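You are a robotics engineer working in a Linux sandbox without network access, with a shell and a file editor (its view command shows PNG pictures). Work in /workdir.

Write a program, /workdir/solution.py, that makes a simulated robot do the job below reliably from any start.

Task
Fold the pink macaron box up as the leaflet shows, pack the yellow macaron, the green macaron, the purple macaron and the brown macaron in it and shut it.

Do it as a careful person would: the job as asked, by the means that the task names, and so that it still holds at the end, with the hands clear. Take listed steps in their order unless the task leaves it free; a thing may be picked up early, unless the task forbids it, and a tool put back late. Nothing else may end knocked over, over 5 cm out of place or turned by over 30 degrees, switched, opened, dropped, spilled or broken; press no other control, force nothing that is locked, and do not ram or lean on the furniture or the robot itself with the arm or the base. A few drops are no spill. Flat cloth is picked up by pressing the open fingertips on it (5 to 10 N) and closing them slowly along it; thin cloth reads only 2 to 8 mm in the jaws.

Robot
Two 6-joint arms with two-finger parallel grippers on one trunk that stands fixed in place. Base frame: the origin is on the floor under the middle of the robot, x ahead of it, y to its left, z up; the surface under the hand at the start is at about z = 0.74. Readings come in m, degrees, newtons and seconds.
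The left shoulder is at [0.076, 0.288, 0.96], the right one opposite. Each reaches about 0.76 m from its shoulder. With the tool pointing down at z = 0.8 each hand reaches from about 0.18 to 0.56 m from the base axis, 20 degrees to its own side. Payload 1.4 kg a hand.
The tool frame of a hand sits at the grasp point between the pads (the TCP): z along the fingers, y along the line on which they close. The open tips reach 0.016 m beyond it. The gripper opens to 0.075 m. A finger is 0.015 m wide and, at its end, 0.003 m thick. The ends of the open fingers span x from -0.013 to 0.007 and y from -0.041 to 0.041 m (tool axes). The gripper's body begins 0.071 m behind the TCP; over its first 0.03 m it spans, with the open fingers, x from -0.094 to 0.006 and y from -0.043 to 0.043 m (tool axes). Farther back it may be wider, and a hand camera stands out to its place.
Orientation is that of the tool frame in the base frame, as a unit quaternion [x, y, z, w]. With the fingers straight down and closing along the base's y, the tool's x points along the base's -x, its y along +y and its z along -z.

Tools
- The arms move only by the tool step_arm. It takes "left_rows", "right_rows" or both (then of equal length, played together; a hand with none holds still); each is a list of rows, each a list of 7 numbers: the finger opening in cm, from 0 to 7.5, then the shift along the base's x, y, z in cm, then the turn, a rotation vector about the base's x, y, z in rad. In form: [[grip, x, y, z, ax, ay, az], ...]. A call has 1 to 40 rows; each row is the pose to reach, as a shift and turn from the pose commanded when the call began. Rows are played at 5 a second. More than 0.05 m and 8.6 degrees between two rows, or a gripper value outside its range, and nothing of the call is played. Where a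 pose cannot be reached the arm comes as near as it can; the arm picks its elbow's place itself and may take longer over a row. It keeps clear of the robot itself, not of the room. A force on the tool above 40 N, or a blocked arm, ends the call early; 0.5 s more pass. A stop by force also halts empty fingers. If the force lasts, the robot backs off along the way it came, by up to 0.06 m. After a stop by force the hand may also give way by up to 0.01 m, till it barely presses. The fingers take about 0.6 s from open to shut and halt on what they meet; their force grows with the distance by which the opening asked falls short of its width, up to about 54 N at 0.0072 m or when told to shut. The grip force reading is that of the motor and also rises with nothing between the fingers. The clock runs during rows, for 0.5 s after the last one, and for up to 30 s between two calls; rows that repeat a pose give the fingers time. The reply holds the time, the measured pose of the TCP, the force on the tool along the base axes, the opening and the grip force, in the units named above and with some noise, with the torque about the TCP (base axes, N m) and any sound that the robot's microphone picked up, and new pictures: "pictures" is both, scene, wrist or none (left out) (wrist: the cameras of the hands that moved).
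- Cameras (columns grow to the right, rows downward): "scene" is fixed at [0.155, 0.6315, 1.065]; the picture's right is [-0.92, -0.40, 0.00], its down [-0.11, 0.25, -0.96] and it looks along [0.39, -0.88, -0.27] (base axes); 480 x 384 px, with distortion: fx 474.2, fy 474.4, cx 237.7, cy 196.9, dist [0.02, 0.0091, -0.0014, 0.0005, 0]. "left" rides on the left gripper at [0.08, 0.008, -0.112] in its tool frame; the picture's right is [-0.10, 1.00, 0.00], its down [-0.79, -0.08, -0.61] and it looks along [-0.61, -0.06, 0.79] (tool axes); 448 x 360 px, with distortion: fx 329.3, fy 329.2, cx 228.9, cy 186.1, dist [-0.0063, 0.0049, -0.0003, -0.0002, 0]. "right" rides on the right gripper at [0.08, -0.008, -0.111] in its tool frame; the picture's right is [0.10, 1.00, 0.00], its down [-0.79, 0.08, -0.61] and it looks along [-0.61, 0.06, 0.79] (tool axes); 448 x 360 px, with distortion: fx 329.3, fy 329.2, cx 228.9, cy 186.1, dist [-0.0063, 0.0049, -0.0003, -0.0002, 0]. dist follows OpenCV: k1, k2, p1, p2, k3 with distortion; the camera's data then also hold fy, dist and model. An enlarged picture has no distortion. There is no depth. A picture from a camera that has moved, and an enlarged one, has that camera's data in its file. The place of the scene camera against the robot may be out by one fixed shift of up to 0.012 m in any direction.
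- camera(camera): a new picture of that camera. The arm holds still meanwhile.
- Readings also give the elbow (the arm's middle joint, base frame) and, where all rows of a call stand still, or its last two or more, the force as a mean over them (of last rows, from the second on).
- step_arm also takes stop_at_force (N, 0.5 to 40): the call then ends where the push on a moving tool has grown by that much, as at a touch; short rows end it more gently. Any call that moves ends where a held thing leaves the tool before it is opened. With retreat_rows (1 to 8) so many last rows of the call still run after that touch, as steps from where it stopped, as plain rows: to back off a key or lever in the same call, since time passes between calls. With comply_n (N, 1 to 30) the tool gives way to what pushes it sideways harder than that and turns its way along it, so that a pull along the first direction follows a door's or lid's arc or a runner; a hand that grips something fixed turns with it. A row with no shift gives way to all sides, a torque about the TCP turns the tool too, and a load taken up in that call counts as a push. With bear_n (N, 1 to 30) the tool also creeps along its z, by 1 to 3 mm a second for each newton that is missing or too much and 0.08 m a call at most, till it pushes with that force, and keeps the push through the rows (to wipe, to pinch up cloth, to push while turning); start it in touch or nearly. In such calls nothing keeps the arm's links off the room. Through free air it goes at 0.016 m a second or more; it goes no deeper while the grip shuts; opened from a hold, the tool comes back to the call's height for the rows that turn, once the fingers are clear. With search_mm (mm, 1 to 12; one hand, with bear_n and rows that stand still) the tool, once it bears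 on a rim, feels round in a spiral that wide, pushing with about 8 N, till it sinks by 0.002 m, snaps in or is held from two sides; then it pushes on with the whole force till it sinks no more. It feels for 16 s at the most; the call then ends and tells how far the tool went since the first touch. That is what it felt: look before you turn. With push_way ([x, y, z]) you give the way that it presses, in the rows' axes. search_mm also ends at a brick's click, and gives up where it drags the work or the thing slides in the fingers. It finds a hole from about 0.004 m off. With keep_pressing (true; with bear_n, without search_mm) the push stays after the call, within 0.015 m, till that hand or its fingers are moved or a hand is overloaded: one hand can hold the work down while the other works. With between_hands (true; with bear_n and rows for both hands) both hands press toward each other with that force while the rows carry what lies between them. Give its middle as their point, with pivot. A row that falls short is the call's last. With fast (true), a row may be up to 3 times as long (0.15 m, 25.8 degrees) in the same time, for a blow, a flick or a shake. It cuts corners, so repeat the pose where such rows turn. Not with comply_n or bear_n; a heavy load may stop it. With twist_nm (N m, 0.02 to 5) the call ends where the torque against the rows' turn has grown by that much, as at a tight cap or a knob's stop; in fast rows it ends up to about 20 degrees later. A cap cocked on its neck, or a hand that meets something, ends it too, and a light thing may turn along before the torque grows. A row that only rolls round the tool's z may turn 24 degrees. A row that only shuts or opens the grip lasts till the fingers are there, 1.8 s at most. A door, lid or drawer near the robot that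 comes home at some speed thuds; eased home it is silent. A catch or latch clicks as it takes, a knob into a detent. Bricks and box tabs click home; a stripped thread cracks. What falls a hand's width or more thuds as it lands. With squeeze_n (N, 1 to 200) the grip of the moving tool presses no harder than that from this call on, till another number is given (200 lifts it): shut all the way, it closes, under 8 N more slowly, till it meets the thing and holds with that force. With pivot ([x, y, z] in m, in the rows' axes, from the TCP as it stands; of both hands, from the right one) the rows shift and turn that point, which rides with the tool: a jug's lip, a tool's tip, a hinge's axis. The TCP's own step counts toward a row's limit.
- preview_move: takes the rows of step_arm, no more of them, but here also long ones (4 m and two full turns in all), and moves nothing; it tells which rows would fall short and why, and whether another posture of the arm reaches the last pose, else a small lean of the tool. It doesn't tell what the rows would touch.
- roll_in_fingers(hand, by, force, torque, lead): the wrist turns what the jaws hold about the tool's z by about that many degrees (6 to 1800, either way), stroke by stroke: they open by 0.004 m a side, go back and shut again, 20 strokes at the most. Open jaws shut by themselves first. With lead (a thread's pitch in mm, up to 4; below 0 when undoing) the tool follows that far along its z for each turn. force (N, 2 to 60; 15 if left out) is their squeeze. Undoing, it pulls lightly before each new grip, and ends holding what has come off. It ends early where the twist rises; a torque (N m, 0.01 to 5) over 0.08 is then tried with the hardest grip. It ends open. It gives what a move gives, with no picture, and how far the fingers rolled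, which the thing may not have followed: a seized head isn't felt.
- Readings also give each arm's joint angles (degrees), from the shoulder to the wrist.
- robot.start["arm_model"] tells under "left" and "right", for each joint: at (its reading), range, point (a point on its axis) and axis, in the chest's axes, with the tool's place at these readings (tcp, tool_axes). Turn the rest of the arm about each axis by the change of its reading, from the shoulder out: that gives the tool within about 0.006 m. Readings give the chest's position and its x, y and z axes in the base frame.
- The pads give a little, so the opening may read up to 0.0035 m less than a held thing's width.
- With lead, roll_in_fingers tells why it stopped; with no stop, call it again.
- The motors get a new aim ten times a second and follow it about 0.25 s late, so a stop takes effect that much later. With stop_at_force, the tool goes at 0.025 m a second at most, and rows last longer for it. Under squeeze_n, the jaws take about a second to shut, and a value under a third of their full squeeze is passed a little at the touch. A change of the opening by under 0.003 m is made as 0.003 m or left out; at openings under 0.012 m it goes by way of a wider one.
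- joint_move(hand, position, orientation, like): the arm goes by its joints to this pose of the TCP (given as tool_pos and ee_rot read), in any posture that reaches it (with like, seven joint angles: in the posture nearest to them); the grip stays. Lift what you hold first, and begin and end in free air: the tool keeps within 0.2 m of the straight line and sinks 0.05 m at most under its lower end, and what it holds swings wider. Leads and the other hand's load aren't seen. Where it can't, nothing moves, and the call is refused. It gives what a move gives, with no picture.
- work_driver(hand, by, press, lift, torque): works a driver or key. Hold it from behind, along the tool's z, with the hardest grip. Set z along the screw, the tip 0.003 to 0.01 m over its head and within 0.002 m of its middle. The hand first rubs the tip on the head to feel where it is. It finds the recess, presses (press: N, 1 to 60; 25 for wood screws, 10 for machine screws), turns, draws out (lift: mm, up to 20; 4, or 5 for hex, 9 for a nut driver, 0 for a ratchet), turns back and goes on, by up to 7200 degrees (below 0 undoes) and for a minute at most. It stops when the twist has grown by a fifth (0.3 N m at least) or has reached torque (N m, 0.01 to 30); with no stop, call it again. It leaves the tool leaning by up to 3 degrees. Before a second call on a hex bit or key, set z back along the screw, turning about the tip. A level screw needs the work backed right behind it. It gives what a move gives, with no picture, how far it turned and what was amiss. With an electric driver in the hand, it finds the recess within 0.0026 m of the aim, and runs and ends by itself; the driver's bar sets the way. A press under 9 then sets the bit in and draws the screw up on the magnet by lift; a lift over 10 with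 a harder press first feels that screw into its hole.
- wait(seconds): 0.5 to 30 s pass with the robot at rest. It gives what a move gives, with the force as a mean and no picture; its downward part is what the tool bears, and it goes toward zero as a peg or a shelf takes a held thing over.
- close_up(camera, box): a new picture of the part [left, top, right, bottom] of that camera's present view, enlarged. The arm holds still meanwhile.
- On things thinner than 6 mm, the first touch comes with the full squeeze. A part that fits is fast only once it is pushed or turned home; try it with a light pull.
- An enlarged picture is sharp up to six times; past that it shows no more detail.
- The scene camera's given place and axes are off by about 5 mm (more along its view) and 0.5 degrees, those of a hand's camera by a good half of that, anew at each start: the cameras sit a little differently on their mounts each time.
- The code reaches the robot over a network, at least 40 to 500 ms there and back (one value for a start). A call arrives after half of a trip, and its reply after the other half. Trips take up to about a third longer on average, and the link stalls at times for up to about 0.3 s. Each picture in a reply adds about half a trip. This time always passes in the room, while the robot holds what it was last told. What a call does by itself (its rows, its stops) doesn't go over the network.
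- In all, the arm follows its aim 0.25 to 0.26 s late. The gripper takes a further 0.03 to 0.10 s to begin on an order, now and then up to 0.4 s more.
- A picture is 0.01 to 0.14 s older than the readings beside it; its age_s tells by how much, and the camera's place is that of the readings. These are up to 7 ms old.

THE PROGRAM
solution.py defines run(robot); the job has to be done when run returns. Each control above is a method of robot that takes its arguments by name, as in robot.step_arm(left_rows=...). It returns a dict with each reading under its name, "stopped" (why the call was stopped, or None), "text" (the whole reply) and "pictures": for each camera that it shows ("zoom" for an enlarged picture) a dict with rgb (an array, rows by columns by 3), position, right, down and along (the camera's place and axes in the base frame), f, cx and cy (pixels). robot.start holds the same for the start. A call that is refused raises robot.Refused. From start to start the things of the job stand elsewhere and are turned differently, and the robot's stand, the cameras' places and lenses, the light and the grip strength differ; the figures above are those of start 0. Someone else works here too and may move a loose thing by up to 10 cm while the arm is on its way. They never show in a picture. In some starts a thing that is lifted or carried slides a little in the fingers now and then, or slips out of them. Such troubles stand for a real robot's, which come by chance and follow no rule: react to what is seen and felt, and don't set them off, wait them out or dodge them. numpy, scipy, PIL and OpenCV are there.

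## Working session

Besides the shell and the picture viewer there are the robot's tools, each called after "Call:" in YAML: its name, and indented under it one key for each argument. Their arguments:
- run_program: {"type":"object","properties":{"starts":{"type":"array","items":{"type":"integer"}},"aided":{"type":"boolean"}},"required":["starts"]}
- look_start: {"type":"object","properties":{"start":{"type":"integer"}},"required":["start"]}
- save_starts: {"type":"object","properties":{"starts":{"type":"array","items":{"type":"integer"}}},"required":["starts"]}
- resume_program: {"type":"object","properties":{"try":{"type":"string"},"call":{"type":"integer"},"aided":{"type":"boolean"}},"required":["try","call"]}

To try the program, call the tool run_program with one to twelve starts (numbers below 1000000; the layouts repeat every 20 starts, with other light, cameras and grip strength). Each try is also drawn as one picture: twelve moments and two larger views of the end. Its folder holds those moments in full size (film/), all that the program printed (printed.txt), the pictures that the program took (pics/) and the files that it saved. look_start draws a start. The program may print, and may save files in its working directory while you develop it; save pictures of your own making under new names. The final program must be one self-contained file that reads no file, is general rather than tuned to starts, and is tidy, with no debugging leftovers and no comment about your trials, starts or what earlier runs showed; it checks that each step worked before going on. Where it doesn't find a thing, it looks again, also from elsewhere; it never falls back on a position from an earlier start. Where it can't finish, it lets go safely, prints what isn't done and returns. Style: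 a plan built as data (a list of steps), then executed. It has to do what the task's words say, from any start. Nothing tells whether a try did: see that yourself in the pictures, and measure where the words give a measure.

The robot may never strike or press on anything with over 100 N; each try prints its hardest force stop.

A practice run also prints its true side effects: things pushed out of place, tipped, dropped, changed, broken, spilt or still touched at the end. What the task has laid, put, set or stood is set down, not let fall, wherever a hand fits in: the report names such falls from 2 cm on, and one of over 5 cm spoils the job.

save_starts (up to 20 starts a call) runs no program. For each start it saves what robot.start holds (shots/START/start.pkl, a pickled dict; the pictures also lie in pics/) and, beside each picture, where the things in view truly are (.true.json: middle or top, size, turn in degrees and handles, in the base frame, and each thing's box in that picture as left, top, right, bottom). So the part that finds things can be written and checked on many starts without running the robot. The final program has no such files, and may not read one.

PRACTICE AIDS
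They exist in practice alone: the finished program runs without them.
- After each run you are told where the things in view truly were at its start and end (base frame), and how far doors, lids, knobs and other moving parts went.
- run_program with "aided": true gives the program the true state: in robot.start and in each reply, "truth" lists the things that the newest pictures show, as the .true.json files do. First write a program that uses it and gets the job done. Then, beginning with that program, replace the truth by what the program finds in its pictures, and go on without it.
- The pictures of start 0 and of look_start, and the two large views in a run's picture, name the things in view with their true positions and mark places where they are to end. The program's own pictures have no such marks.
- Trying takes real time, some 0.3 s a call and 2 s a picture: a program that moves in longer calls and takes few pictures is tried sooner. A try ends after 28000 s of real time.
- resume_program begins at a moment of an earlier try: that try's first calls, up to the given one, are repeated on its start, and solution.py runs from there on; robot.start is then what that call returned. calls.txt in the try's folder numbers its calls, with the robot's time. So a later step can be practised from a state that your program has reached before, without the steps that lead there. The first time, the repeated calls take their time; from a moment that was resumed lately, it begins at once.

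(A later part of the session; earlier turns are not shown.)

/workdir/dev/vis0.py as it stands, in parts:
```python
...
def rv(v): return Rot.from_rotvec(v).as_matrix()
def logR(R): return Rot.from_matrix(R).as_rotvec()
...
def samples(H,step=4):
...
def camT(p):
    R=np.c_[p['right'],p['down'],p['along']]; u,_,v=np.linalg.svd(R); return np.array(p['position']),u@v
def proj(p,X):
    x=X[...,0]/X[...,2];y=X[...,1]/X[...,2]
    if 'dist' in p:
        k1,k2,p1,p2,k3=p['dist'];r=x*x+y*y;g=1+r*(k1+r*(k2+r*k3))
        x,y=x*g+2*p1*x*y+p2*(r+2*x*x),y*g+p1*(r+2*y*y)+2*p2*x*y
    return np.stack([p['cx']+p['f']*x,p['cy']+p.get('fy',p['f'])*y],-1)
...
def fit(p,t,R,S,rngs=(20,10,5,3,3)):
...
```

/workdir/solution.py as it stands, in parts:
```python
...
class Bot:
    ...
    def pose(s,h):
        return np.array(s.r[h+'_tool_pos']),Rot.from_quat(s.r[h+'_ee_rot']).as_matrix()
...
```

View /tmp/g.png

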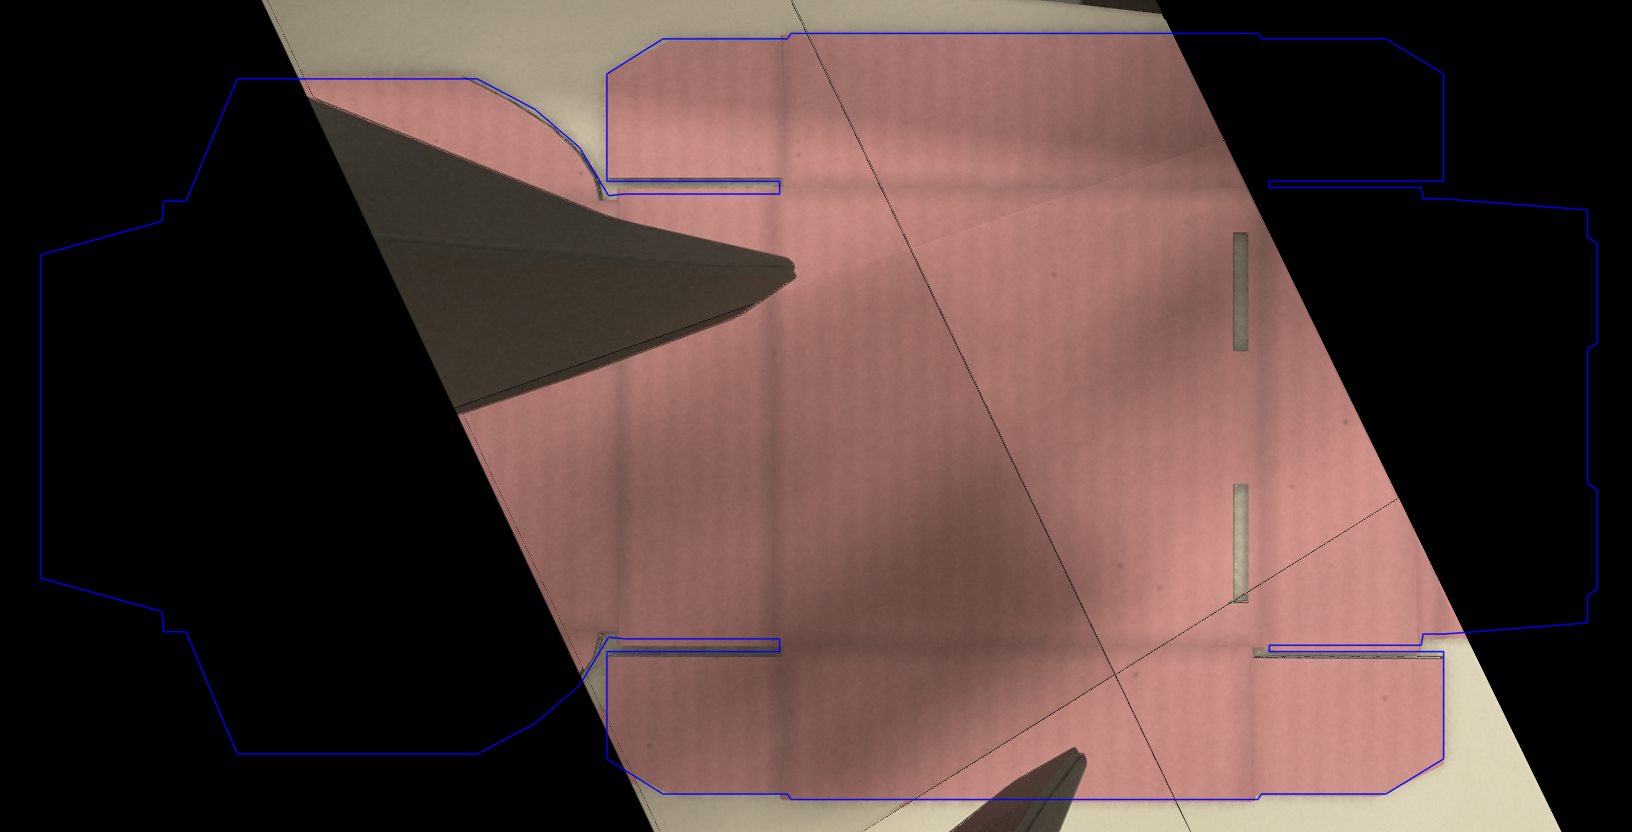

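```bash
cd /workdir/dev; cat > kin0.py <<'E'
import numpy as np
def rod(a,t):
    K=np.array([[0,-a[2],a[1]],[a[2],0,-a[0]],[-a[1],a[0],0]]); return np.eye(3)+np.sin(t)*K+(1-np.cos(t))*K@K
J=[0,1,3,4,5,6]
class Chain:
    def __init__(s,m,chest=(0,0,0.96)):
        s.at=np.radians(np.array(m['at'])[J]); s.pt=np.array(m['point'])[J]+chest; s.ax=np.array(m['axis'])[J]; s.ax/=np.linalg.norm(s.ax,axis=1)[:,None]
        s.tcp=np.array(m['tcp'])+chest; u,_,v=np.linalg.svd(np.array(m['tool_axes']).T); s.R=u@v
        s.lim=np.radians(np.array(m['range'])[J])
    def fk(s,q,full=False):
        R=np.eye(3);t=np.zeros(3);P=[];A=[]
        for p,a,d in zip(s.pt,s.ax,q-s.at):
            P.append(R@p+t);A.append(R@a); E=rod(a,d); t=t+R@(p-E@p); R=R@E
        if full: return R@s.tcp+t,R@s.R,np.array(P),np.array(A)
        return R@s.tcp+t,R@s.R
    def ik(s,p,R,q):
        from vis0 import logR
        q=np.array(q,float)
        for _ in range(30):
            t,Q,P,A=s.fk(q,True); e=np.r_[p-t,logR(R@Q.T)*0.15]
            if abs(e).max()<1e-6: break
            Jm=np.vstack([np.cross(A,t-P).T,A.T*0.15]); d=np.linalg.solve(Jm.T@Jm+1e-6*np.eye(6),Jm.T@e); q+=d*min(1,0.4/abs(d).max())
        return q
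    def grav(s,q):
        t,R,P,A=s.fk(q,True)
        ms=[(1,1.47,(P[1]+P[2])/2),(2,0.98,(P[2]+P[3])/2),(3,0.47,(P[3]+P[4])/2),(4,0.4,P[5]),(5,0.65,P[5]+R@[0.0,0,0.03])]
        return np.array([sum(m*np.cross(c-P[j],[0,0,-9.81])@A[j] for k,m,c in ms if k>=j) for j in range(6)])
E
cat > /tmp/f2.py <<'E'
import sys; sys.path.insert(0,'/workdir/dev')
from vis0 import *; from kin0 import *
st=pickle.load(open('/workdir/shots/2/start.pkl','rb'))
L=[l for r in('003','004') for l in pickle.load(open(f'/workdir/runs/{r}_start2/log.pkl','rb')) if l['cam']!='zoom']
c=np.array([0.332,-0.008,0.743]);B=rv([0,0,np.radians(6.8)])
HALF[:]=[(50.5,-307.5),(61,-269.5),(67.3,-269),(67.3,-262),(106,-246),(106,-175),(99,-160),(90,-147),(79,-137.5),(67.3,-132.5),(67.3,-127),(71.5,-127),(71.5,-76),(74.5,-76),(74.5,-130.5),(107,-130.5),(118,-113),(118,-76),(119.5,-76),(119.5,72),(118,72),(118,113),(107,131),(74.5,131),(74.5,72),(71.5,72),(71.5,124),(68,124.6),(68,131.4),(64.5,176),(56,176),(54,179),(23,179),(21,176)]
S=samples(HALF)
S=S[~((abs(abs(S[:,0])-73)<1.6)&(abs(S[:,2])>0.99))]
D={}
for h in('left','right'):
    ch=Chain(st['arm_model'][h]); D[h]=[]
    for l in L:
        if l['cam']!=h: continue
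        rd=l['read'];p=np.array(rd[h+'_tool_pos']);R=Rot.from_quat(rd[h+'_ee_rot']).as_matrix()
        q0=np.radians(np.array(rd[h+'_joint angles'])[J]); q=ch.ik(p,R,q0)
        t,Q=camT(l['pic']); 
        D[h].append(dict(pic=l['pic'],q=q,q0=q0,t=t,R=Q,p=p,Rt=R,g=ch.grav(q),F=np.r_[rd[h+'_force'],rd[h+'_moment']]))
    print(h,'ik-read',np.degrees(np.std([d['q']-d['q0'] for d in D[h]],0)),np.degrees(np.mean([d['q']-d['q0'] for d in D[h]],0)))
    print(np.mean([d['Rt'].T@(d['t']-d['p']) for d in D[h]],0)*1000,np.std([d['Rt'].T@(d['t']-d['p']) for d in D[h]],0)*1000,np.mean([d['Rt'].T@d['R'] for d in D[h]],0))
    good=[]
    for d in D[h]:
        t=B.T@(d['t']-c);R=B.T@d['R']
        if h=='right': t=t+[-.018,.01,-.006];R=rv(np.radians([5,-5.5,-4.6]))@R
        r=fit(d['pic'],t,R,S)
        if r is not None and np.median(abs(r['res']))<0.4: d['fit']=r;good.append(d)
    print(len(good),len(D[h])); D[h]=good
pickle.dump((D,HALF),open('/tmp/D.pkl','wb'))
E
python3 /tmp/f2.py
cat > /tmp/f3.py <<'E'
import sys; sys.path.insert(0,'/workdir/dev')
from vis0 import *; from kin0 import *
st=pickle.load(open('/workdir/shots/2/start.pkl','rb'))
D,HALF=pickle.load(open('/tmp/D.pkl','rb'))
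c=np.array([0.332,-0.008,0.743])
for h in D:
  ch=Chain(st['arm_model'][h])
  for d in D[h]:
    t,R,P,A=ch.fk(d['q'],True); d['tau']=np.cross(A,t-P)@d['F'][:3]+A@d['F'][3:]; d['T0']=(t,R)
  print('grav',np.mean([d['g'] for d in D[h]],0),np.std([d['g'] for d in D[h]],0),'fric',np.std([d['tau'] for d in D[h]],0))
  for mode in('off','off+cam','off+cam+grav','off+cam+grav+fric','off+cam+grav+sign','off+cam+grav+fric+intr','off+cam+grav+fric+intr+base'):
    def f(x,show=False):
        out=[];B=rv([0,0,np.radians(6.8)+x[30]]);cc=c+[x[31],x[32],0]
        for d in D[h]:
            dq=x[:6].copy()
            if 'grav' in mode: dq+=x[12:18]*d['g']
            if 'fric' in mode: dq+=x[18:24]*d['tau']
            if 'sign' in mode: dq+=x[18:24]*np.tanh(d['g']/0.1)
            t,R=ch.fk(d['q']+dq); t0,R0=d['T0']; ct=R0.T@(d['t']-t0);cR=R0.T@d['R']
            if 'cam' in mode: ct=ct+x[6:9];cR=rv(x[9:12])@cR
            t,R=t+R@ct,R@cR
            if 'base' in mode: R=rv(x[27:30])@R; t=rv(x[27:30])@(t-ch.pt[0])+ch.pt[0]
            p=dict(d['pic'])
            if 'intr' in mode: p['f']*=1+x[24];p['fy']*=1+x[24];p['cx']+=x[25]*300;p['cy']+=x[26]*300
            r=d['fit'];out.append(((proj(p,(r['X']@B.T+cc-t)@R)-r['q'])*r['n']).sum(1))
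        if show: return out
        return np.r_[np.concatenate(out),x/np.r_[[.1]*6,[.005]*3,[.01]*3,[.02]*12,[.01]*6,.005,.0005,.0005]]
    s=least_squares(f,np.zeros(33),x_scale=0.01,max_nfev=6);s=least_squares(f,s.x,loss='cauchy',x_scale=0.01,max_nfev=15);x=s.x
    o=f(x,True)
    print(h,mode,'%.3f'%np.median(abs(np.concatenate(o))),'off',np.degrees(x[:6]).round(2),'cam',(x[6:9]*1000).round(1),np.degrees(x[9:12]).round(2),'\n    grav',np.degrees(x[12:18]).round(2),'fr',np.degrees(x[18:24]).round(2),x[24:].round(4))
E
time python3 /tmp/f3.py
```

```text
left ik-read [0.036 0.065 0.079 0.081 0.057 0.083] [-0.003 -0.019  0.032 -0.035  0.001 -0.004]
[  79.426    7.2   -111.735] [0.641 0.633 0.532] [[-0.098 -0.787 -0.609]
 [ 0.995 -0.078 -0.059]
 [-0.001 -0.611  0.791]]
32 32
right ik-read [0.042 0.048 0.075 0.072 0.049 0.045] [ 0.003  0.01  -0.036  0.027  0.002  0.001]
[  80.083   -7.292 -111.33 ] [0.462 0.257 0.362] [[ 0.098 -0.787 -0.61 ]
 [ 0.995  0.077  0.06 ]
 [-0.    -0.613  0.79 ]]
27 27
grav [ 0.     8.316  4.727  0.212 -0.012 -0.   ] [0.    2.033 0.311 0.232 0.105 0.   ] fric [0.269 0.482 1.599 1.215 0.097 0.145]
left off 0.943 off [ 0.11 -0.04  0.28  0.08  1.22 -2.05] cam [-0.  0.  0.] [ 0. -0. -0.] 
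    grav [-0. -0. -0. -0. -0.  0.] fr [ 0.  0. -0.  0.  0. -0.] [ 0.     0.     0.    -0.     0.     0.     0.001 -0.002  0.003]
left off+cam 0.636 off [-0.2   0.61  0.21 -0.23  1.51 17.59] cam [-8.6 42.6 -6.2] [ 0.13  0.26 19.53] 
    grav [ 0. -0. -0. -0. -0. -0.] fr [ 0.  0.  0. -0. -0.  0.] [-0.    -0.    -0.    -0.     0.     0.     0.005 -0.     0.007]
left off+cam+grav 0.626 off [-0.28 -0.71  0.44 -0.09  1.48  8.07] cam [-2.5 22.7 -2.5] [ 0.12  0.29 10.17] 
    grav [-0.    0.06  0.01  0.63  1.11  0.  ] fr [ 0.  0. -0. -0. -0. -0.] [-0.    -0.     0.    -0.    -0.     0.     0.005 -0.     0.008]
left off+cam+grav+fric 0.511 off [-0.22 -0.72  0.38  0.14  1.42 18.68] cam [-10.2  45.   -2. ] [ 0.09  0.23 20.83] 
    grav [ 0.    0.07 -0.03  0.68  1.11  0.  ] fr [ 0.09  0.1  -0.06 -0.03  0.48 -0.07] [-0.     0.     0.     0.     0.    -0.     0.004 -0.     0.007]
left off+cam+grav+sign 0.608 off [-0.3  -0.81  0.26 -0.02  1.54 14.49] cam [-6.3 36.8 -2. ] [ 0.23  0.29 16.6 ] 
    grav [ 0.    0.07  0.05  0.33 -0.07  0.  ] fr [-0.   -0.04  0.02  0.17  0.24  0.  ] [-0.    -0.    -0.    -0.     0.    -0.     0.005 -0.     0.009]
left off+cam+grav+fric+intr 0.490 off [-0.28 -0.84  0.31  0.25  1.37  3.93] cam [ 0.5 14.4 -2.3] [0.28 0.44 6.24] 
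    grav [-0.    0.08 -0.03  0.76  1.34  0.  ] fr [ 0.11  0.11 -0.06 -0.03  0.46 -0.33] [ 0.006 -0.006 -0.005  0.     0.     0.     0.005 -0.     0.007]
left off+cam+grav+fric+intr+base 0.425 off [-0.13 -0.26  0.82 -0.08  1.2   4.28] cam [ 0.2 15.1 -1.7] [0.27 0.35 6.19] 
    grav [-0.    0.05 -0.05  0.51  1.24 -0.  ] fr [ 0.06  0.11 -0.05 -0.02  0.73 -0.25] [ 0.002 -0.003 -0.005  0.002 -0.013  0.     0.006 -0.     0.008]
grav [ 0.     7.256  4.809  0.113 -0.043 -0.   ] [0.    2.472 0.271 0.233 0.113 0.   ] fric [0.193 0.398 1.295 0.932 0.114 0.13 ]
right off 1.486 off [-0.91 -1.04  0.1  -5.83 -1.42  4.76] cam [ 0.  0. -0.] [-0.  0.  0.] 
    grav [ 0. -0.  0.  0. -0.  0.] fr [ 0.  0.  0.  0.  0. -0.] [-0.     0.     0.    -0.     0.    -0.    -0.019  0.028  0.   ]
right off+cam 0.846 off [-0.53  0.37 -0.12 -6.58 -1.82  4.43] cam [-1.8  3.4 -5.9] [ 0.08 -0.36 -0.13] 
    grav [-0. -0. -0. -0. -0. -0.] fr [ 0.  0. -0.  0.  0.  0.] [-0.     0.    -0.     0.     0.    -0.    -0.001  0.023  0.009]
right off+cam+grav 0.795 off [-0.65 -2.51  1.23 -6.88 -1.79  4.3 ] cam [-2.9  4.  -3.3] [ 0.21 -0.13 -0.15] 
    grav [-0.    0.14  0.08  0.73  1.39  0.  ] fr [ 0.  0.  0.  0. -0.  0.] [ 0.     0.    -0.    -0.    -0.    -0.    -0.001  0.019  0.006]
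right off+cam+grav+fric 0.668 off [-0.54 -2.31  0.91 -6.89 -1.78  4.19] cam [-3.3  3.4 -1.9] [ 0.1  -0.11 -0.07] 
    grav [-0.    0.13  0.09  0.79  1.26  0.  ] fr [ 0.32  0.14 -0.14  0.27  0.69  1.14] [ 0.     0.    -0.     0.    -0.     0.    -0.001  0.021  0.007]
right off+cam+grav+sign 0.731 off [-0.6  -2.26  1.12 -6.84 -1.82  4.24] cam [-3.1  4.1 -3. ] [ 0.18 -0.16 -0.08] 
    grav [ 0.    0.13  0.06  0.58 -2.65  0.  ] fr [ 0.   -0.08  0.04  0.05  0.75  0.  ] [-0.     0.     0.     0.     0.    -0.    -0.001  0.02   0.007]
right off+cam+grav+fric+intr 0.667 off [-0.59 -2.37  0.83 -6.55 -1.82  4.19] cam [ 1.2  2.7 -4.8] [ 0.19 -0.41 -0.04] 
    grav [0.   0.13 0.05 0.93 1.37 0.  ] fr [ 0.31  0.15 -0.13  0.25  0.69  1.15] [ 0.019 -0.003  0.002  0.    -0.    -0.    -0.001  0.021  0.007]
right off+cam+grav+fric+intr+base 0.412 off [-0.75 -0.62  1.08 -6.61 -2.03  4.22] cam [-0.7  2.3 -2. ] [-0.37 -0.75 -0.12] 
    grav [-0.    0.07 -0.09  0.79  1.74  0.  ] fr [ 0.07 -0.02  0.    0.01  0.18  0.02] [ 0.01   0.004  0.012 -0.004 -0.026 -0.    -0.001  0.025  0.005]
real	0m36.459s
user	0m59.073s
sys	0m0.131s
```

```bash
cd /workdir/dev; cat > /tmp/f4.py <<'E'
import sys; sys.path.insert(0,'/workdir/dev')
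from vis0 import *; from kin0 import *
np.set_printoptions(precision=1,floatmode='fixed',sign=' ')
st=pickle.load(open('/workdir/shots/2/start.pkl','rb'))
D,HALF=pickle.load(open('/tmp/D.pkl','rb'))
c=np.array([0.332,-0.008,0.743]);B=rv([0,0,np.radians(6.8)])
for h in D:
  ch=Chain(st['arm_model'][h])
  for d in D[h]:
    r=d['fit']
    if np.sqrt(np.trace(r['cov'][:3,:3]))>0.0045: continue
    R=B@r['R'];t=B@r['t']+c; E=R@d['R'].T; tp=t+E@(d['p']-d['t'])
    q=ch.ik(tp,E@d['Rt'],d['q'])
    print(h[0],np.degrees(d['q']).round().astype(int),'dp',(tp-d['p'])*1000,'dR',np.degrees(logR(E)),'tool',np.degrees(d['Rt'].T@logR(E)),'dq',np.degrees(q-d['q']))
E
python3 /tmp/f4.py
```

```text
l [ 51  26  68  86  90  50] dp [-1.4 -3.5 -0.1] dR [ 1.5 -1.4 -1.8] tool [-1.5 -1.4  1.8] dq [ 1.5  1.1 -1.9  1.0  2.1 -0.3]
l [ 51  17  92  71  90  22] dp [ 2.1 -0.6  1.2] dR [ 1.7 -0.9 -1.7] tool [-1.9 -0.0  1.7] dq [ 0.8  1.1 -1.7  1.3  1.8 -0.8]
l [ 61  40  52  86  90   9] dp [ 2.3 -3.4 -1.2] dR [ 1.6 -1.5 -1.7] tool [-2.1  0.3  1.8] dq [ 0.9  2.4 -3.7  2.0  2.1 -0.9]
l [ 40  13 110  57  90 -13] dp [ 5.7  2.0  3.6] dR [ 1.4  0.1 -2.1] tool [-0.7  1.1  2.1] dq [-0.1  1.2 -2.1  1.9  1.0 -2.3]
l [ 42  19 115  46  90 -41] dp [ 1.9  0.4  2.3] dR [ 1.5 -1.3 -2.1] tool [-1.5  1.3  2.0] dq [ 0.9 -0.1 -0.1  0.3  2.0 -1.1]
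l [ 24  12 126  30  63 -55] dp [ 3.2  1.6 -0.3] dR [ 1.9 -1.2 -1.7] tool [-0.4  1.9  2.0] dq [ 0.7  0.5 -1.0  1.0  2.0 -1.6]
l [35 41 62 87 73 -5] dp [ 1.9 -1.8  0.3] dR [ 1.2 -1.3 -2.3] tool [-2.0  0.4  2.0] dq [ 1.0  1.0 -2.1  1.1  1.9 -1.0]
l [ 46  35  99  36  86 -32] dp [ 5.0  0.7  0.4] dR [ 1.9 -0.6 -1.7] tool [-0.6  1.7  1.9] dq [ 0.2  1.3 -2.2  2.0  1.5 -1.8]
l [ 45  33  90  55  80  25] dp [ 0.7 -0.6 -1.1] dR [ 1.6 -1.3 -2.0] tool [-2.0 -0.4  2.0] dq [ 1.0  0.7 -1.2  0.8  2.0 -1.1]
l [  52   17  117   44  109   48] dp [ 1.8 -0.1  4.0] dR [ 1.5  0.2 -1.7] tool [-1.0 -0.1  2.1] dq [ 0.3  0.7 -1.7  1.9  0.8 -1.5]
l [ 46  17 118  43  92 -49] dp [ 6.3 -1.0  3.3] dR [ 1.6 -0.5 -2.3] tool [-0.4  1.5  2.4] dq [ 0.2  1.0 -1.9  1.6  1.4 -2.1]
l [ 47 -27 140  45  97   4] dp [ 1.4  1.9  2.5] dR [ 1.9 -0.9 -1.4] tool [-1.4  0.4  2.1] dq [ 1.0  0.4 -0.8  0.9  1.7 -1.1]
l [  60    2  128   36  109   10] dp [ 1.7 -0.6  2.4] dR [ 2.0 -1.0 -1.5] tool [-1.6  0.3  2.2] dq [ 0.9  1.0 -1.2  1.2  1.7 -1.0]
l [  73   21   97   57  114   59] dp [-0.1 -2.6 -2.5] dR [ 2.0 -1.5 -1.6] tool [-1.4 -1.3  2.2] dq [ 1.1  1.8 -1.5  0.9  1.9 -0.8]
l [ 39  22 121  27  86 -47] dp [ 5.8  0.6  2.3] dR [ 2.0 -0.4 -2.1] tool [-0.2  1.8  2.3] dq [ 0.2  1.0 -2.1  2.1  1.5 -2.1]
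l [ 57  61  46  74  99 -23] dp [ 2.1 -1.6  2.3] dR [ 1.8 -1.4 -1.7] tool [-1.8  1.3  1.7] dq [ 0.7  1.7 -3.2  2.2  2.2 -0.9]
l [ 57  18 125  11  97 -21] dp [ 4.7  2.0  0.6] dR [ 2.4 -1.4 -1.2] tool [-1.3  1.5  2.3] dq [ 0.2  0.8 -1.2  1.3  1.8 -1.9]
l [ 47  30 110  23  81 -15] dp [ 4.9  2.9  0.1] dR [ 1.8 -1.3 -1.8] tool [-1.3  1.2  2.2] dq [ 0.1  0.6 -1.3  1.5  1.6 -2.3]
l [ 48  24  93  57  88  54] dp [-3.1 -3.6 -2.5] dR [ 1.9 -1.8 -1.6] tool [-1.7 -1.8  1.9] dq [ 1.9  0.7 -0.7  0.4  2.6 -0.0]
l [ 61  38  86  48 102 -23] dp [ 4.1  0.1  2.3] dR [ 2.2 -1.1 -1.5] tool [-1.3  1.6  2.0] dq [ 0.3  1.2 -2.1  1.9  1.8 -1.5]
l [ 36  15 115  34  75 -27] dp [ 4.0  2.5  0.1] dR [ 1.9 -1.0 -1.7] tool [-1.0  1.5  2.0] dq [ 0.3  0.7 -1.3  1.3  1.7 -1.9]
l [  57   52   61   73  100    6] dp [ 3.3 -1.6  1.4] dR [ 1.3 -0.5 -2.2] tool [-1.4  0.3  2.2] dq [ 0.4  1.5 -2.8  1.8  1.3 -1.7]
l [  54    9  127   26   99   57] dp [ 0.6 -0.7  1.3] dR [ 1.9 -0.6 -1.6] tool [-1.3 -0.4  2.2] dq [ 0.7  0.8 -1.7  1.8  1.2 -1.3]
l [46 43 57 86 90 -2] dp [ 2.6 -3.8  1.8] dR [ 1.4 -0.8 -2.1] tool [-1.8  0.5  1.9] dq [ 0.9  2.0 -3.7  2.1  1.7 -1.0]
l [47 44 56 87 91 -3] dp [ 3.7 -2.7  1.5] dR [ 1.4 -0.7 -1.9] tool [-1.7  0.6  1.7] dq [ 0.7  2.2 -3.9  2.3  1.7 -1.0]
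r [ 22  -2 102  80  90  23] dp [ 0.6 12.3 -1.0] dR [ 4.4 -6.6 -4.8] tool [-4.5 -6.5  4.8] dq [ 1.0 -6.3  5.3 -6.8 -1.1  5.8]
r [  46    9  102   70   90   17] dp [-10.3  19.4  -0.3] dR [ 6.1 -4.2 -4.7] tool [-3.3 -6.6  4.8] dq [ 2.9 -5.4  5.4 -7.2 -0.6  7.6]
r [ 28   3 121  56  90 -29] dp [-7.3 13.6 -0.6] dR [ 5.0 -5.9 -4.7] tool [ 2.2 -7.4  4.8] dq [ 1.9 -6.8  6.1 -6.8 -1.1  6.7]
r [ 45  20 112  48  90 -43] dp [-13.6  15.5   0.5] dR [ 5.6 -4.0 -4.8] tool [ 3.7 -5.8  4.9] dq [ 2.7 -5.1  6.2 -7.8 -0.6  7.6]
r [ 28  11 125  28  64 -55] dp [-8.4  5.8 11.8] dR [ 4.5 -3.4 -3.4] tool [ 4.4 -4.7  1.3] dq [ 0.8 -6.7  6.7 -7.4 -0.8  5.3]
r [ 39 -14 145  34 106 -24] dp [-12.1  16.9   1.7] dR [ 7.4 -4.9 -3.7] tool [ 1.4 -7.0  6.4] dq [ 4.5 -7.0  4.5 -3.6  0.4  8.8]
r [ 32  10 110  60 101  -9] dp [-9.1 15.9 -3.3] dR [ 5.8 -6.6 -4.4] tool [-0.2 -7.8  6.0] dq [ 2.3 -6.7  7.0 -7.8 -0.9  6.9]
r [ 42  -7 124  49  88 -52] dp [-14.5  14.1   7.4] dR [ 6.1 -3.4 -4.3] tool [ 4.6 -5.1  4.5] dq [ 3.8 -6.3  4.4 -5.1  0.5  8.3]
r [  69   44   57   87  106   68] dp [-13.8  25.0  -3.6] dR [ 7.1 -2.3 -4.9] tool [-5.8 -1.2  6.6] dq [ 2.4 -3.0  5.1 -7.5 -0.8  7.5]
r [51 41 80 59 89 -3] dp [-10.6  15.4   0.4] dR [ 6.1 -3.2 -4.6] tool [-0.9 -6.9  4.6] dq [ 1.5 -5.4  8.3 -9.7 -0.8  6.3]
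r [ 38 -28 137  55  98 -31] dp [-13.2  17.2   3.1] dR [ 7.3 -4.6 -3.8] tool [ 2.3 -7.2  5.5] dq [ 5.7 -7.4  3.4 -2.8  0.8  9.9]
r [ 22  48  58  88  72 -82] dp [-6.5  4.2  1.8] dR [ 2.6 -5.3 -4.8] tool [ 6.8 -2.5  2.5] dq [  0.2  -9.2  14.2 -12.6  -1.3   5.2]
r [  46   14  118   36  102   48] dp [-7.8 14.2  6.4] dR [ 7.1 -4.8 -3.3] tool [-6.1 -4.5  5.2] dq [ 2.3 -5.9  7.1 -8.4  0.4  5.9]
r [ 27  31  98  56  88 -56] dp [-8.6  9.6  2.0] dR [ 4.4 -5.8 -4.9] tool [ 5.1 -5.5  4.5] dq [ 1.0 -6.8  8.8 -9.6 -1.4  5.9]
r [  44   14  107   67  107   47] dp [-4.3 18.5 -5.5] dR [ 6.2 -5.6 -4.8] tool [-5.7 -3.6  6.9] dq [ 2.1 -4.5  5.2 -7.0 -1.0  7.1]
r [ 14  31  79  79  92 -80] dp [-7.8  4.4 -0.5] dR [ 3.2 -6.9 -5.2] tool [ 6.8 -3.4  5.2] dq [ -0.0  -7.7  10.4 -10.0  -1.9   5.0]
r [  52   21  102   68  110   62] dp [-6.9 20.1 -6.4] dR [ 7.0 -5.2 -4.7] tool [-6.3 -2.1  7.3] dq [ 2.4 -4.0  5.2 -7.3 -1.0  7.5]
r [  37   10  125   46  108    7] dp [-7.1 16.8 -5.0] dR [ 6.2 -6.5 -4.5] tool [-1.9 -7.0  7.0] dq [ 2.6 -5.4  6.0 -7.3 -0.6  7.5]
r [ 23 -16 129  58  95  16] dp [  1.0  13.4   3.5] dR [ 5.2 -6.5 -4.1] tool [-3.6 -6.8  5.1] dq [ 1.5 -6.6  4.0 -4.8 -0.8  5.9]
```

```bash
cd /workdir/dev; cat > /tmp/f5.py <<'E'
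import sys; sys.path.insert(0,'/workdir/dev')
from vis0 import *; from kin0 import *
np.set_printoptions(precision=2)
st=pickle.load(open('/workdir/shots/2/start.pkl','rb'))
D,HALF=pickle.load(open('/tmp/D.pkl','rb'))
c=np.array([0.332,-0.008,0.743])
for h in D:
  ch=Chain(st['arm_model'][h])
  for d in D[h]:
    t,R,P,A=ch.fk(d['q'],True); d['tau']=np.cross(A,t-P)@d['F'][:3]+A@d['F'][3:]; d['T0']=(t,R)
    d['W']=np.linalg.cholesky(np.linalg.inv(d['fit']['cov'])).T
  ct0=np.mean([d['Rt'].T@(d['t']-d['p']) for d in D[h]],0)
  blocks=dict(off=(6,.1),bt=(3,.03),byaw=(1,.02),btilt=(2,.03),cam=(3,.004),camr=(3,.006),grav=(6,.02),fric=(6,.02),gain=(6,.03),sign=(6,.02),tool=(3,.03),toolr=(3,.1),len=(18,.005),axis=(18,.02))
  for mode in('off bt','off bt cam camr','off bt cam camr btilt byaw','off bt cam camr grav','off bt cam camr grav fric','off bt cam camr grav fric gain','off bt cam camr grav fric btilt byaw','off bt cam camr grav fric len','off bt cam camr grav fric axis'):
    ks=mode.split(); sig=np.concatenate([[blocks[k][1]]*blocks[k][0] for k in ks])
    def un(x):
        X={k:np.zeros(v[0]) for k,v in blocks.items()};i=0
        for k in ks: X[k]=x[i:i+blocks[k][0]];i+=blocks[k][0]
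        return X
    import copy
    def f(x,show=False):
        X=un(x); out=[];B=rv([0,0,np.radians(6.8)]); E=rv(np.r_[X['btilt'],X['byaw']])
        c2=copy.copy(ch);c2.pt=ch.pt+X['len'].reshape(6,3);c2.ax=ch.ax+X['axis'].reshape(6,3);c2.ax/=np.linalg.norm(c2.ax,axis=1)[:,None]
        for d in D[h]:
            dq=X['off']+X['grav']*(d['g']-[0,8,4.7,0,0,0])+X['fric']*d['tau']+X['gain']*(d['q']-ch.at)
            t,R=c2.fk(d['q']+dq); t0,R0=d['T0']; ct=R0.T@(d['t']-t0)+X['cam'];cR=rv(X['camr'])@R0.T@d['R']
            t,R=t+R@ct,R@cR
            R=E@R;t=E@(t-ch.pt[0])+ch.pt[0]+X['bt']
            r=d['fit']; out.append(d['W']@np.r_[B.T@(t-c)-r['t'],logR(B.T@R@r['R'].T)]/np.sqrt(len(r['X'])))
        if show: return np.array(out)
        return np.r_[np.concatenate(out)*8,x/sig]
    s=least_squares(f,np.zeros(len(sig)),x_scale=0.01,max_nfev=12);X=un(s.x)
    o=np.linalg.norm(f(s.x,True),axis=1)
    print(h,'px rms %.3f'%np.sqrt((o**2).mean()),' '.join(k+str((X[k]*(1000 if k in('bt','cam','len') else 57.3)).round(2)) for k in ks))
E
time OMP_NUM_THREADS=1 OPENBLAS_NUM_THREADS=1 python3 /tmp/f5.py
```

```text
left px rms 1.207 off[ 0.23 -0.21  0.06  0.44  1.31 -2.02] bt[ 2.61 -3.1  -2.1 ]
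left px rms 0.841 off[ 0.12  0.48  0.03  0.03  1.47 -1.89] bt[ 2.51 -5.25 -1.12] cam[ 1.02  1.69 -5.63] camr[0.3  0.27 0.16]
left px rms 0.745 off[ 0.22  0.36  0.35 -0.17  1.27 -1.66] bt[ 1.81 -6.13 -1.18] cam[ 1.74  2.07 -4.51] camr[0.31 0.09 0.17] btilt[ 0.36 -0.58] byaw[-0.01]
left px rms 0.759 off[-0.03  0.31  0.1  -0.17  1.51 -1.97] bt[ 0.71 -5.66  6.25] cam[1.87 1.4  2.86] camr[0.21 0.08 0.21] grav[-0.    0.02  0.13  0.88  2.08 -0.  ]
left px rms 0.626 off[-0.1   0.12  0.1   0.07  1.48 -2.14] bt[ 0.88 -6.59  3.55] cam[1.89 1.64 0.81] camr[0.24 0.12 0.14] grav[ 0.    0.06  0.06  0.78  1.5  -0.  ] fric[-0.06  0.05 -0.04 -0.04  0.89 -0.42]
left px rms 0.585 off[-0.15  1.29 -0.86  0.33  1.48 -2.14] bt[-1.52 -4.81  4.39] cam[1.96 1.36 1.05] camr[0.19 0.11 0.13] grav[ 0.    0.31 -0.08  0.74  1.84 -0.  ] fric[-0.08  0.09 -0.05 -0.02  1.   -0.26] gain[-0.18 -2.01  0.19  0.06  0.3   0.07]
left px rms 0.567 off[ 0.11  0.8   0.05 -0.06  1.28 -1.87] bt[ 0.64 -5.9   3.22] cam[1.97 1.92 0.66] camr[0.27 0.07 0.12] grav[-0.    0.02 -0.    0.63  1.55 -0.  ] fric[-0.06  0.05 -0.02 -0.05  0.99 -0.3 ] btilt[-0.04 -0.77] byaw[-0.]
left px rms 0.598 off[-0.11 -0.19  1.06 -0.74  1.47 -2.12] bt[ 1.81 -6.99  6.14] cam[1.76 1.63 0.43] camr[0.19 0.27 0.16] grav[-0.    0.07  0.08  0.84  0.74 -0.  ] fric[-0.05  0.02 -0.02 -0.06  0.91 -0.26] len[ 0.05  1.33  0.    0.95 -0.82  0.41  1.52 -1.32  0.37  1.57 -1.37  2.43 -0.69 -0.83 -2.32 -0.63  0.24 -0.01]
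left px rms 0.516 off[ 0.02  0.07  0.19  0.05  1.96 -1.97] bt[-0.42 -7.2   2.87] cam[ 1.81  1.83 -0.06] camr[0.63 0.2  0.11] grav[ 0.    0.03 -0.    0.61  1.77 -0.  ] fric[ 0.02  0.05 -0.03 -0.05  0.68 -0.31] axis[ 1.01 -0.14  0.02  0.35 -0.31  0.01  0.27 -0.24 -0.08  0.05 -0.05 -0.12 -0.03 -0.02  0.4   0.13  0.37 -0.  ]
right px rms 1.820 off[-0.43 -0.16  1.11 -7.33 -1.93  4.29] bt[-20.56  -5.92   9.6 ]
right px rms 1.012 off[-0.62  0.55 -0.1  -6.54 -1.86  4.31] bt[-21.76  -8.5    0.54] cam[-1.    3.47 -5.72] camr[ 0.05 -0.49 -0.1 ]
right px rms 0.605 off[-0.62  1.5   0.02 -6.91 -2.05  4.28] bt[-26.72  -7.77  -5.02] cam[-3.23  1.85 -6.55] camr[-0.23 -0.14 -0.05] btilt[ 0.14 -1.97] byaw[-0.02]
right px rms 0.851 off[-0.63 -1.25  1.35 -6.64 -1.82  4.13] bt[-18.85  -6.29  -3.08] cam[-2.14  3.85 -5.31] camr[ 0.08 -0.24 -0.07] grav[-0.    0.14  0.08  0.39  0.63  0.  ]
right px rms 0.787 off[-0.64 -1.12  1.36 -6.87 -1.83  4.09] bt[-19.81  -6.63  -0.92] cam[-1.81  3.86 -3.95] camr[ 0.1  -0.26 -0.04] grav[0.   0.13 0.12 0.46 0.66 0.  ] fric[ 0.17  0.22 -0.12  0.18  0.53  0.79]
right px rms 0.773 off[-0.7  -1.49  1.13 -6.57 -1.85  4.07] bt[-20.07  -6.47  -3.6 ] cam[-1.92  3.99 -4.52] camr[ 0.14 -0.26 -0.04] grav[-0.   -0.06  0.31 -0.07 -0.5   0.  ] fric[ 0.18  0.28 -0.13  0.17  0.44  0.89] gain[ 0.02  1.08 -0.4  -0.78 -0.56  0.04]
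right px rms 0.490 off[-0.65 -0.75  1.19 -6.79 -2.06  4.17] bt[-23.53  -5.44  -3.08] cam[-2.65  2.09 -2.25] camr[-0.2  -0.22 -0.03] grav[ 0.    0.09 -0.04  0.48  1.18  0.  ] fric[ 0.03  0.05 -0.04  0.05  0.29  0.07] btilt[-0.42 -1.24] byaw[-0.03]
right px rms 0.649 off[-0.9  -1.41  1.45 -6.73 -1.43  3.81] bt[-19.15  -2.84  -0.79] cam[ 0.55  1.82 -1.53] camr[-0.31 -0.27 -0.05] grav[ 0.    0.16 -0.09  0.92 -0.01  0.  ] fric[ 0.13  0.15 -0.07  0.06  0.38  0.42] len[ 0.12 -5.66  0.    2.49  1.46  0.49  1.87  1.09  0.67 -0.82 -0.48  1.09 -0.43  0.67 -4.7  -2.89  0.    0.02]
right px rms 0.447 off[-0.07 -1.5   1.16 -6.7  -1.32  4.78] bt[-23.03  -6.64  -2.36] cam[-2.81  2.62 -2.26] camr[-0.08 -0.31 -0.04] grav[-0.    0.09 -0.06  0.53  1.32  0.  ] fric[-0.02  0.02 -0.02  0.04  0.25 -0.03] axis[-1.14  0.32 -0.02  0.15  0.08 -0.79  0.43  0.24 -0.79  0.56  0.31 -0.66 -0.27  0.47  0.16  0.11 -0.03 -0.  ]
real	0m18.440s
user	0m18.287s
sys	0m0.058s
```

```bash
cd /workdir/dev
cat > lib1.py <<'E'
import numpy as np, cv2, pickle
from scipy.spatial.transform import Rotation as Rot
np.set_printoptions(precision=1,suppress=True,linewidth=170)
DOWN=np.diag([-1.,1.,-1.]); J=[0,1,3,4,5,6]
def rv(v):
    t=np.sqrt(v[0]**2+v[1]**2+v[2]**2)
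    if t<1e-12: return np.eye(3)
    K=np.array([[0,-v[2],v[1]],[v[2],0,-v[0]],[-v[1],v[0],0]])/t; return np.eye(3)+np.sin(t)*K+(1-np.cos(t))*K@K
def Rx(d): return rv([np.radians(d),0,0])
def Ry(d): return rv([0,np.radians(d),0])
def Rz(d): return rv([0,0,np.radians(d)])
def logR(R): return cv2.Rodrigues(R)[0].ravel() if np.trace(R)<2.9999 else np.array([R[2,1]-R[1,2],R[0,2]-R[2,0],R[1,0]-R[0,1]])/2
def ori(yaw,lu=0,lv=0):
    "hand's top leans to +u by lu, to +v by lv"
    return rv(np.radians([-lv,lu,0]))@Rz(yaw)@DOWN
def cross(a,b): return np.stack([a[...,1]*b[...,2]-a[...,2]*b[...,1],a[...,2]*b[...,0]-a[...,0]*b[...,2],a[...,0]*b[...,1]-a[...,1]*b[...,0]],-1)
class Chain:
    def __init__(s,m,chest=(0,0,0.96)):
        s.at=np.radians(np.array(m['at'])[J]); s.pt=(np.array(m['point'])[J]+chest)*1000; s.ax=np.array(m['axis'])[J]; s.ax/=np.linalg.norm(s.ax,axis=1)[:,None]
        s.tcp=(np.array(m['tcp'])+chest)*1000; u,_,v=np.linalg.svd(np.array(m['tool_axes']).T); s.R=u@v
        s.lim=np.radians(np.array(m['range'])[J])
    def fk(s,q):
        R=np.eye(3);t=np.zeros(3);P=[];A=[]
        for p,a,d in zip(s.pt,s.ax,q-s.at):
            P.append(R@p+t);A.append(R@a); E=rv(a*d); t=t+R@(p-E@p); R=R@E
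        return R@s.tcp+t,R@s.R,np.array(P),np.array(A)
    def ik(s,p,R,q):
        q=np.array(q,float)
        for _ in range(40):
            t,Q,P,A=s.fk(q); e=np.r_[p-t,logR(R@Q.T)*150]
            if abs(e).max()<1e-2: break
            Jm=np.vstack([cross(A,t-P).T,A.T*150]); d=np.linalg.solve(Jm.T@Jm+np.eye(6),Jm.T@e); q+=d*min(1,0.4/abs(d).max())
        return q
    def grav(s,q):
        t,R,P,A=s.fk(q)
        C=np.array([P[0],(P[1]+P[2])/2,(P[2]+P[3])/2,(P[3]+P[4])/2,P[5],P[5]+R[:,2]*30]); m=np.array([0,1.47,.98,.47,.4,.65])
        M=np.cumsum(m[::-1])[::-1]; S=np.cumsum((m[:,None]*C)[::-1],0)[::-1]-M[:,None]*P
        return (cross(S,np.array([0,0,-9.81e-3]))*A).sum(1)
G0=np.array([0,8,4.7,0,0,0])
class Arm:
    def __init__(s,name,start,cal):
        s.h=name; s.ch=Chain(cal['model'][name]); s.__dict__.update(cal[name]); s.read(start)
        s.cp,s.cR,s.qc=s.p,s.R,s.q; s.g=start[name+'_grip_width']*1000; s.tip=np.array([0,0,16.])
    def read(s,r):
        s.p=np.array(r[s.h+'_tool_pos'])*1000; s.R=Rot.from_quat(r[s.h+'_ee_rot']).as_matrix(); s.F=np.array(r.get(s.h+'_mean force',r[s.h+'_force']))
        s.q=s.ch.ik(s.p,s.R,np.radians(np.array(r[s.h+'_joint angles'])[J])); s.w=r[s.h+'_grip_width']*1000
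    def dq(s,q): return s.off+s.sag*(s.ch.grav(q)-G0)
    def true(s,q,tip=None):
        t,R,_,_=s.ch.fk(q+s.dq(q)); R=s.BR.T@R
        return s.BR.T@(t-s.Bt)+R@(s.tip if tip is None else tip),R
    def solve(s,p,R,q):
        qt=s.ch.ik(s.Bt+s.BR@(p-R@s.tip),s.BR@R,q+s.off)
        return qt-s.dq(qt-s.off)
class Bot:
    def __init__(s,robot,cal):
        s.robot=robot; s.r=robot.start; s.log=[]; s.n=0; s.truth={}; s.note(s.r); s.scene=cal['scene']; s.cal=cal
        s.L=Arm('left',s.r,cal); s.R=Arm('right',s.r,cal); s.arms={'L':s.L,'R':s.R}
    def note(s,r):
        for t in r.get('truth') or []: s.truth[t['name'].replace('pink macaron box','').strip() or 'box']=t
    def call(s,name,**kw):
        r=getattr(s.robot,name)(**kw); s.n+=1
        if 'left_tool_pos' in r:
            s.r=r; s.L.read(r); s.R.read(r)
        s.note(r)
        ex=[l for l in r['text'].split('\n') if l and not l.startswith(('t:','left_','right_','chest','left joints','right joints'))]
        if ex and name not in('camera','close_up'): print('   !',s.n,' | '.join(ex)[:260])
        return r
    def plan(s,a,pts,step,ang):
        out=[];q=a.qc;(p,R),g=a.true(q),a.g
        for w in pts:
            P=np.array(w[0],float); Q=R if len(w)<2 or w[1] is None else w[1]; gg=g if len(w)<3 else w[2]; d=logR(Q@R.T)
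            n=max(1,int(np.ceil(max(np.linalg.norm(P-p)/step,np.degrees(np.linalg.norm(d))/ang)-1e-2)))
            for i in range(1,n+1):
                q=a.solve(p+(P-p)*i/n,rv(d*i/n)@R,q); out.append((q,g+(gg-g)*i/n))
                if (q<a.ch.lim[:,0]).any() or (q>a.ch.lim[:,1]).any(): print('LIMIT',a.h,np.degrees(q))
            p,R,g=P,Q,gg
        return out
    def go(s,step=25,ang=7,hold=1,**kw):
        paths={s.arms[h]:s.plan(s.arms[h],kw.pop(h),step,ang) for h in 'LR' if h in kw}
        n=max(len(v) for v in paths.values())+hold
        for v in paths.values(): v+=[v[-1]]*(n-len(v))
        for i in range(0,n,40):
            args={}
            for a,v in paths.items():
                T=[a.ch.fk(q)[:2] for q,g in v[i:i+40]]
                args[a.h+'_rows']=[[float(np.clip(g,0,75))/10,*((p-a.cp)/10).tolist(),*logR(R@a.cR.T).tolist()] for (p,R),(q,g) in zip(T,v[i:i+40])]
            r=s.call('step_arm',**args,**kw)
            for a,v in paths.items():
                a.qc,a.g=v[i:i+40][-1]
                if r['stopped'] or 'short' in r['text']: a.qc=a.q
                a.cp,a.cR=a.ch.fk(a.qc)[:2]
            if r['stopped']: break
        return r
    def jump(s,h,p,R):
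        a=s.arms[h]; q=a.solve(np.array(p,float),R,a.q); t,Q=a.ch.fk(q)[:2]
        s.call('joint_move',hand=a.h,position=(t/1000).tolist(),orientation=Rot.from_matrix(Q).as_quat().tolist(),like=np.insert(np.degrees(q),2,0).tolist())
        a.qc,a.cp,a.cR=q,t,Q
    def at(s,h): a=s.arms[h]; return a.true(a.q)[0]
    def cmd(s,h): a=s.arms[h]; return a.true(a.qc)[0]
    def say(s,h,tag=''):
        for k in h:
            a=s.arms[k]; print(s.n,tag,k,'at',s.at(k),'lag',s.cmd(k)-s.at(k),'F',a.F,'w %.1f'%a.w)
    def keep(s,cam,pic,tag):
        s.log.append(dict(tag=tag,n=s.n,cam=cam,pic=pic,q={a.h:a.q for a in s.arms.values()},read={k:v for k,v in s.r.items() if k not in('pictures','text')},truth=dict(s.truth))); return pic
    def snap(s,cam,tag=''): return s.keep(cam,s.call('camera',camera=cam)['pictures'][cam],tag)
    def see(s,P=(0,0,30),size=300,tag=''):
        c=s.scene; d=(s.cal['Bt']+s.cal['BR']@np.array(P,float))/1000-c['position']; z=d@c['along']; u=c['cx']+c['f']*(d@c['right'])/z; v=c['cy']+c['f']*(d@c['down'])/z
        W,H=480,384; w=min(W,size/1000*c['f']/z); hh=w*H/W
        u=np.clip(u,w/2,W-w/2); v=np.clip(v,hh/2,H-hh/2)
        s.keep('zoom',s.call('close_up',camera='scene',box=[int(x) for x in(u-w/2,v-hh/2,u+w/2,v+hh/2)])['pictures']['zoom'],tag)
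        s.angles(tag)
    def angles(s,tag=''):
        t=s.truth['box']; c=s.cal['BR'].T@(np.array(t['centre'])*1000-s.cal['Bt'])
        print('  ',s.n,tag,'box',c.round(),t['yaw'],t['tilt'],{''.join(w[0] for w in k.split()):t['now'] for k,t in s.truth.items() if 'now' in t and abs(t['now'])>0.4})
    def save(s): pickle.dump(s.log,open('log.pkl','wb'))
def run(robot):
    b=Bot(robot,CAL)
    try: main(b)
    finally: b.save()
E
cat > /tmp/mkcal.py <<'E'
import pickle,numpy as np,sys
sys.path.insert(0,'/workdir/dev')
from lib1 import *
np.set_printoptions(precision=6)
st=pickle.load(open('/workdir/shots/2/start.pkl','rb'))
c=np.array([332,-8,740.]);B=Rz(6.8)
raw=dict(left=([0.11,0.8,0.05,-0.06,1.28,-1.87],[0.64,-5.9,3.22],[0,0.02,0,0.63,1.55,0],[-0.04,-0.77,0]),right=([-0.65,-0.75,1.19,-6.79,-2.06,4.17],[-23.53,-5.44,-3.08],[0,0.09,-0.04,0.48,1.18,0],[-0.42,-1.24,-0.03]))
cal=dict(model=st['arm_model'],Bt=c,BR=B,scene={k:v for k,v in st['pictures']['scene'].items() if k!='rgb'})
for h,(o,bt,g,tl) in raw.items():
    E=rv(np.radians(tl)); p0=Chain(st['arm_model'][h]).pt[0]
    cal[h]=dict(off=np.radians(o),sag=np.radians(g),Bt=E.T@(c-bt-p0)+p0,BR=E.T@B)
open('/workdir/dev/cal2.py','w').write('from numpy import array\nCAL='+repr(cal)+'\n')
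E
python3 /tmp/mkcal.py
cat > sheet.py <<'E'
import sys,pickle,glob,cv2,numpy as np
d=sorted(glob.glob('/workdir/runs/*'))[-1] if len(sys.argv)<2 or sys.argv[1]=='-' else glob.glob(f'/workdir/runs/{sys.argv[1]}*')[0]
L=pickle.load(open(d+'/log.pkl','rb'))
if len(sys.argv)>2 and sys.argv[2]!='-': L=eval(sys.argv[2])
n=int(sys.argv[3]) if len(sys.argv)>3 else 4; W=int(sys.argv[4]) if len(sys.argv)>4 else 384
z=[]
for l in L:
    im=cv2.resize(l['pic']['rgb'],(W,W*4//5),interpolation=cv2.INTER_AREA)[...,::-1].copy(); im=(255*(im/255)**0.8).astype('u1'); cv2.putText(im,f"{l['n']} {l['tag']}",(4,16),0,.55,(255,255,0),2); z.append(im)
while len(z)%n: z.append(z[0]*0)
cv2.imwrite('/tmp/g.png',np.vstack([np.hstack(z[i:i+n]) for i in range(0,len(z),n)])); print(d,len(L))
E
cat > e3.py <<'E'
def main(b):
    b.jump('L',(20,130,150),ori(-45)); b.jump('R',(-20,-130,150),ori(20))
    b.go(R=[((-20,-40,25),ori(20,0,-25),0)]); b.say('R')
    for z in (8,4,0,-4): b.go(R=[((-20,-40,z),)],step=4,hold=2); b.say('R')
    b.L.tip=np.array([0,37.5,16]); Q=ori(-90,15,20)
    b.go(L=[((127,40,80),Q,75),((127,40,15),)]); b.say('L')
    for z in (4,0,-2): b.go(L=[((127,40,z),)],step=4,hold=2); b.say('L')
    b.see((100,40,15),120,'down')
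    for u in (121,117,113): b.go(L=[((u,40,-0.5),)],step=2,hold=2); b.say('L')
    b.see((100,40,15),120,'in')
    for a in (10,20,40,60,80,95):
        r=42; t=np.radians(a); b.go(L=[((71.5+r*np.cos(t),40,1+r*np.sin(t)),)],step=3,hold=2); b.say('L'); b.see((80,40,25),160,f'a{a}')
    b.go(L=[((125,40,45),)],step=6,hold=2); b.see((80,40,25),160,'rel')
    b.call('wait',seconds=10); b.see((80,40,25),160,'rel')
E
cat cal2.py lib1.py e3.py > ../solution.py
```

```text
(no output)
```

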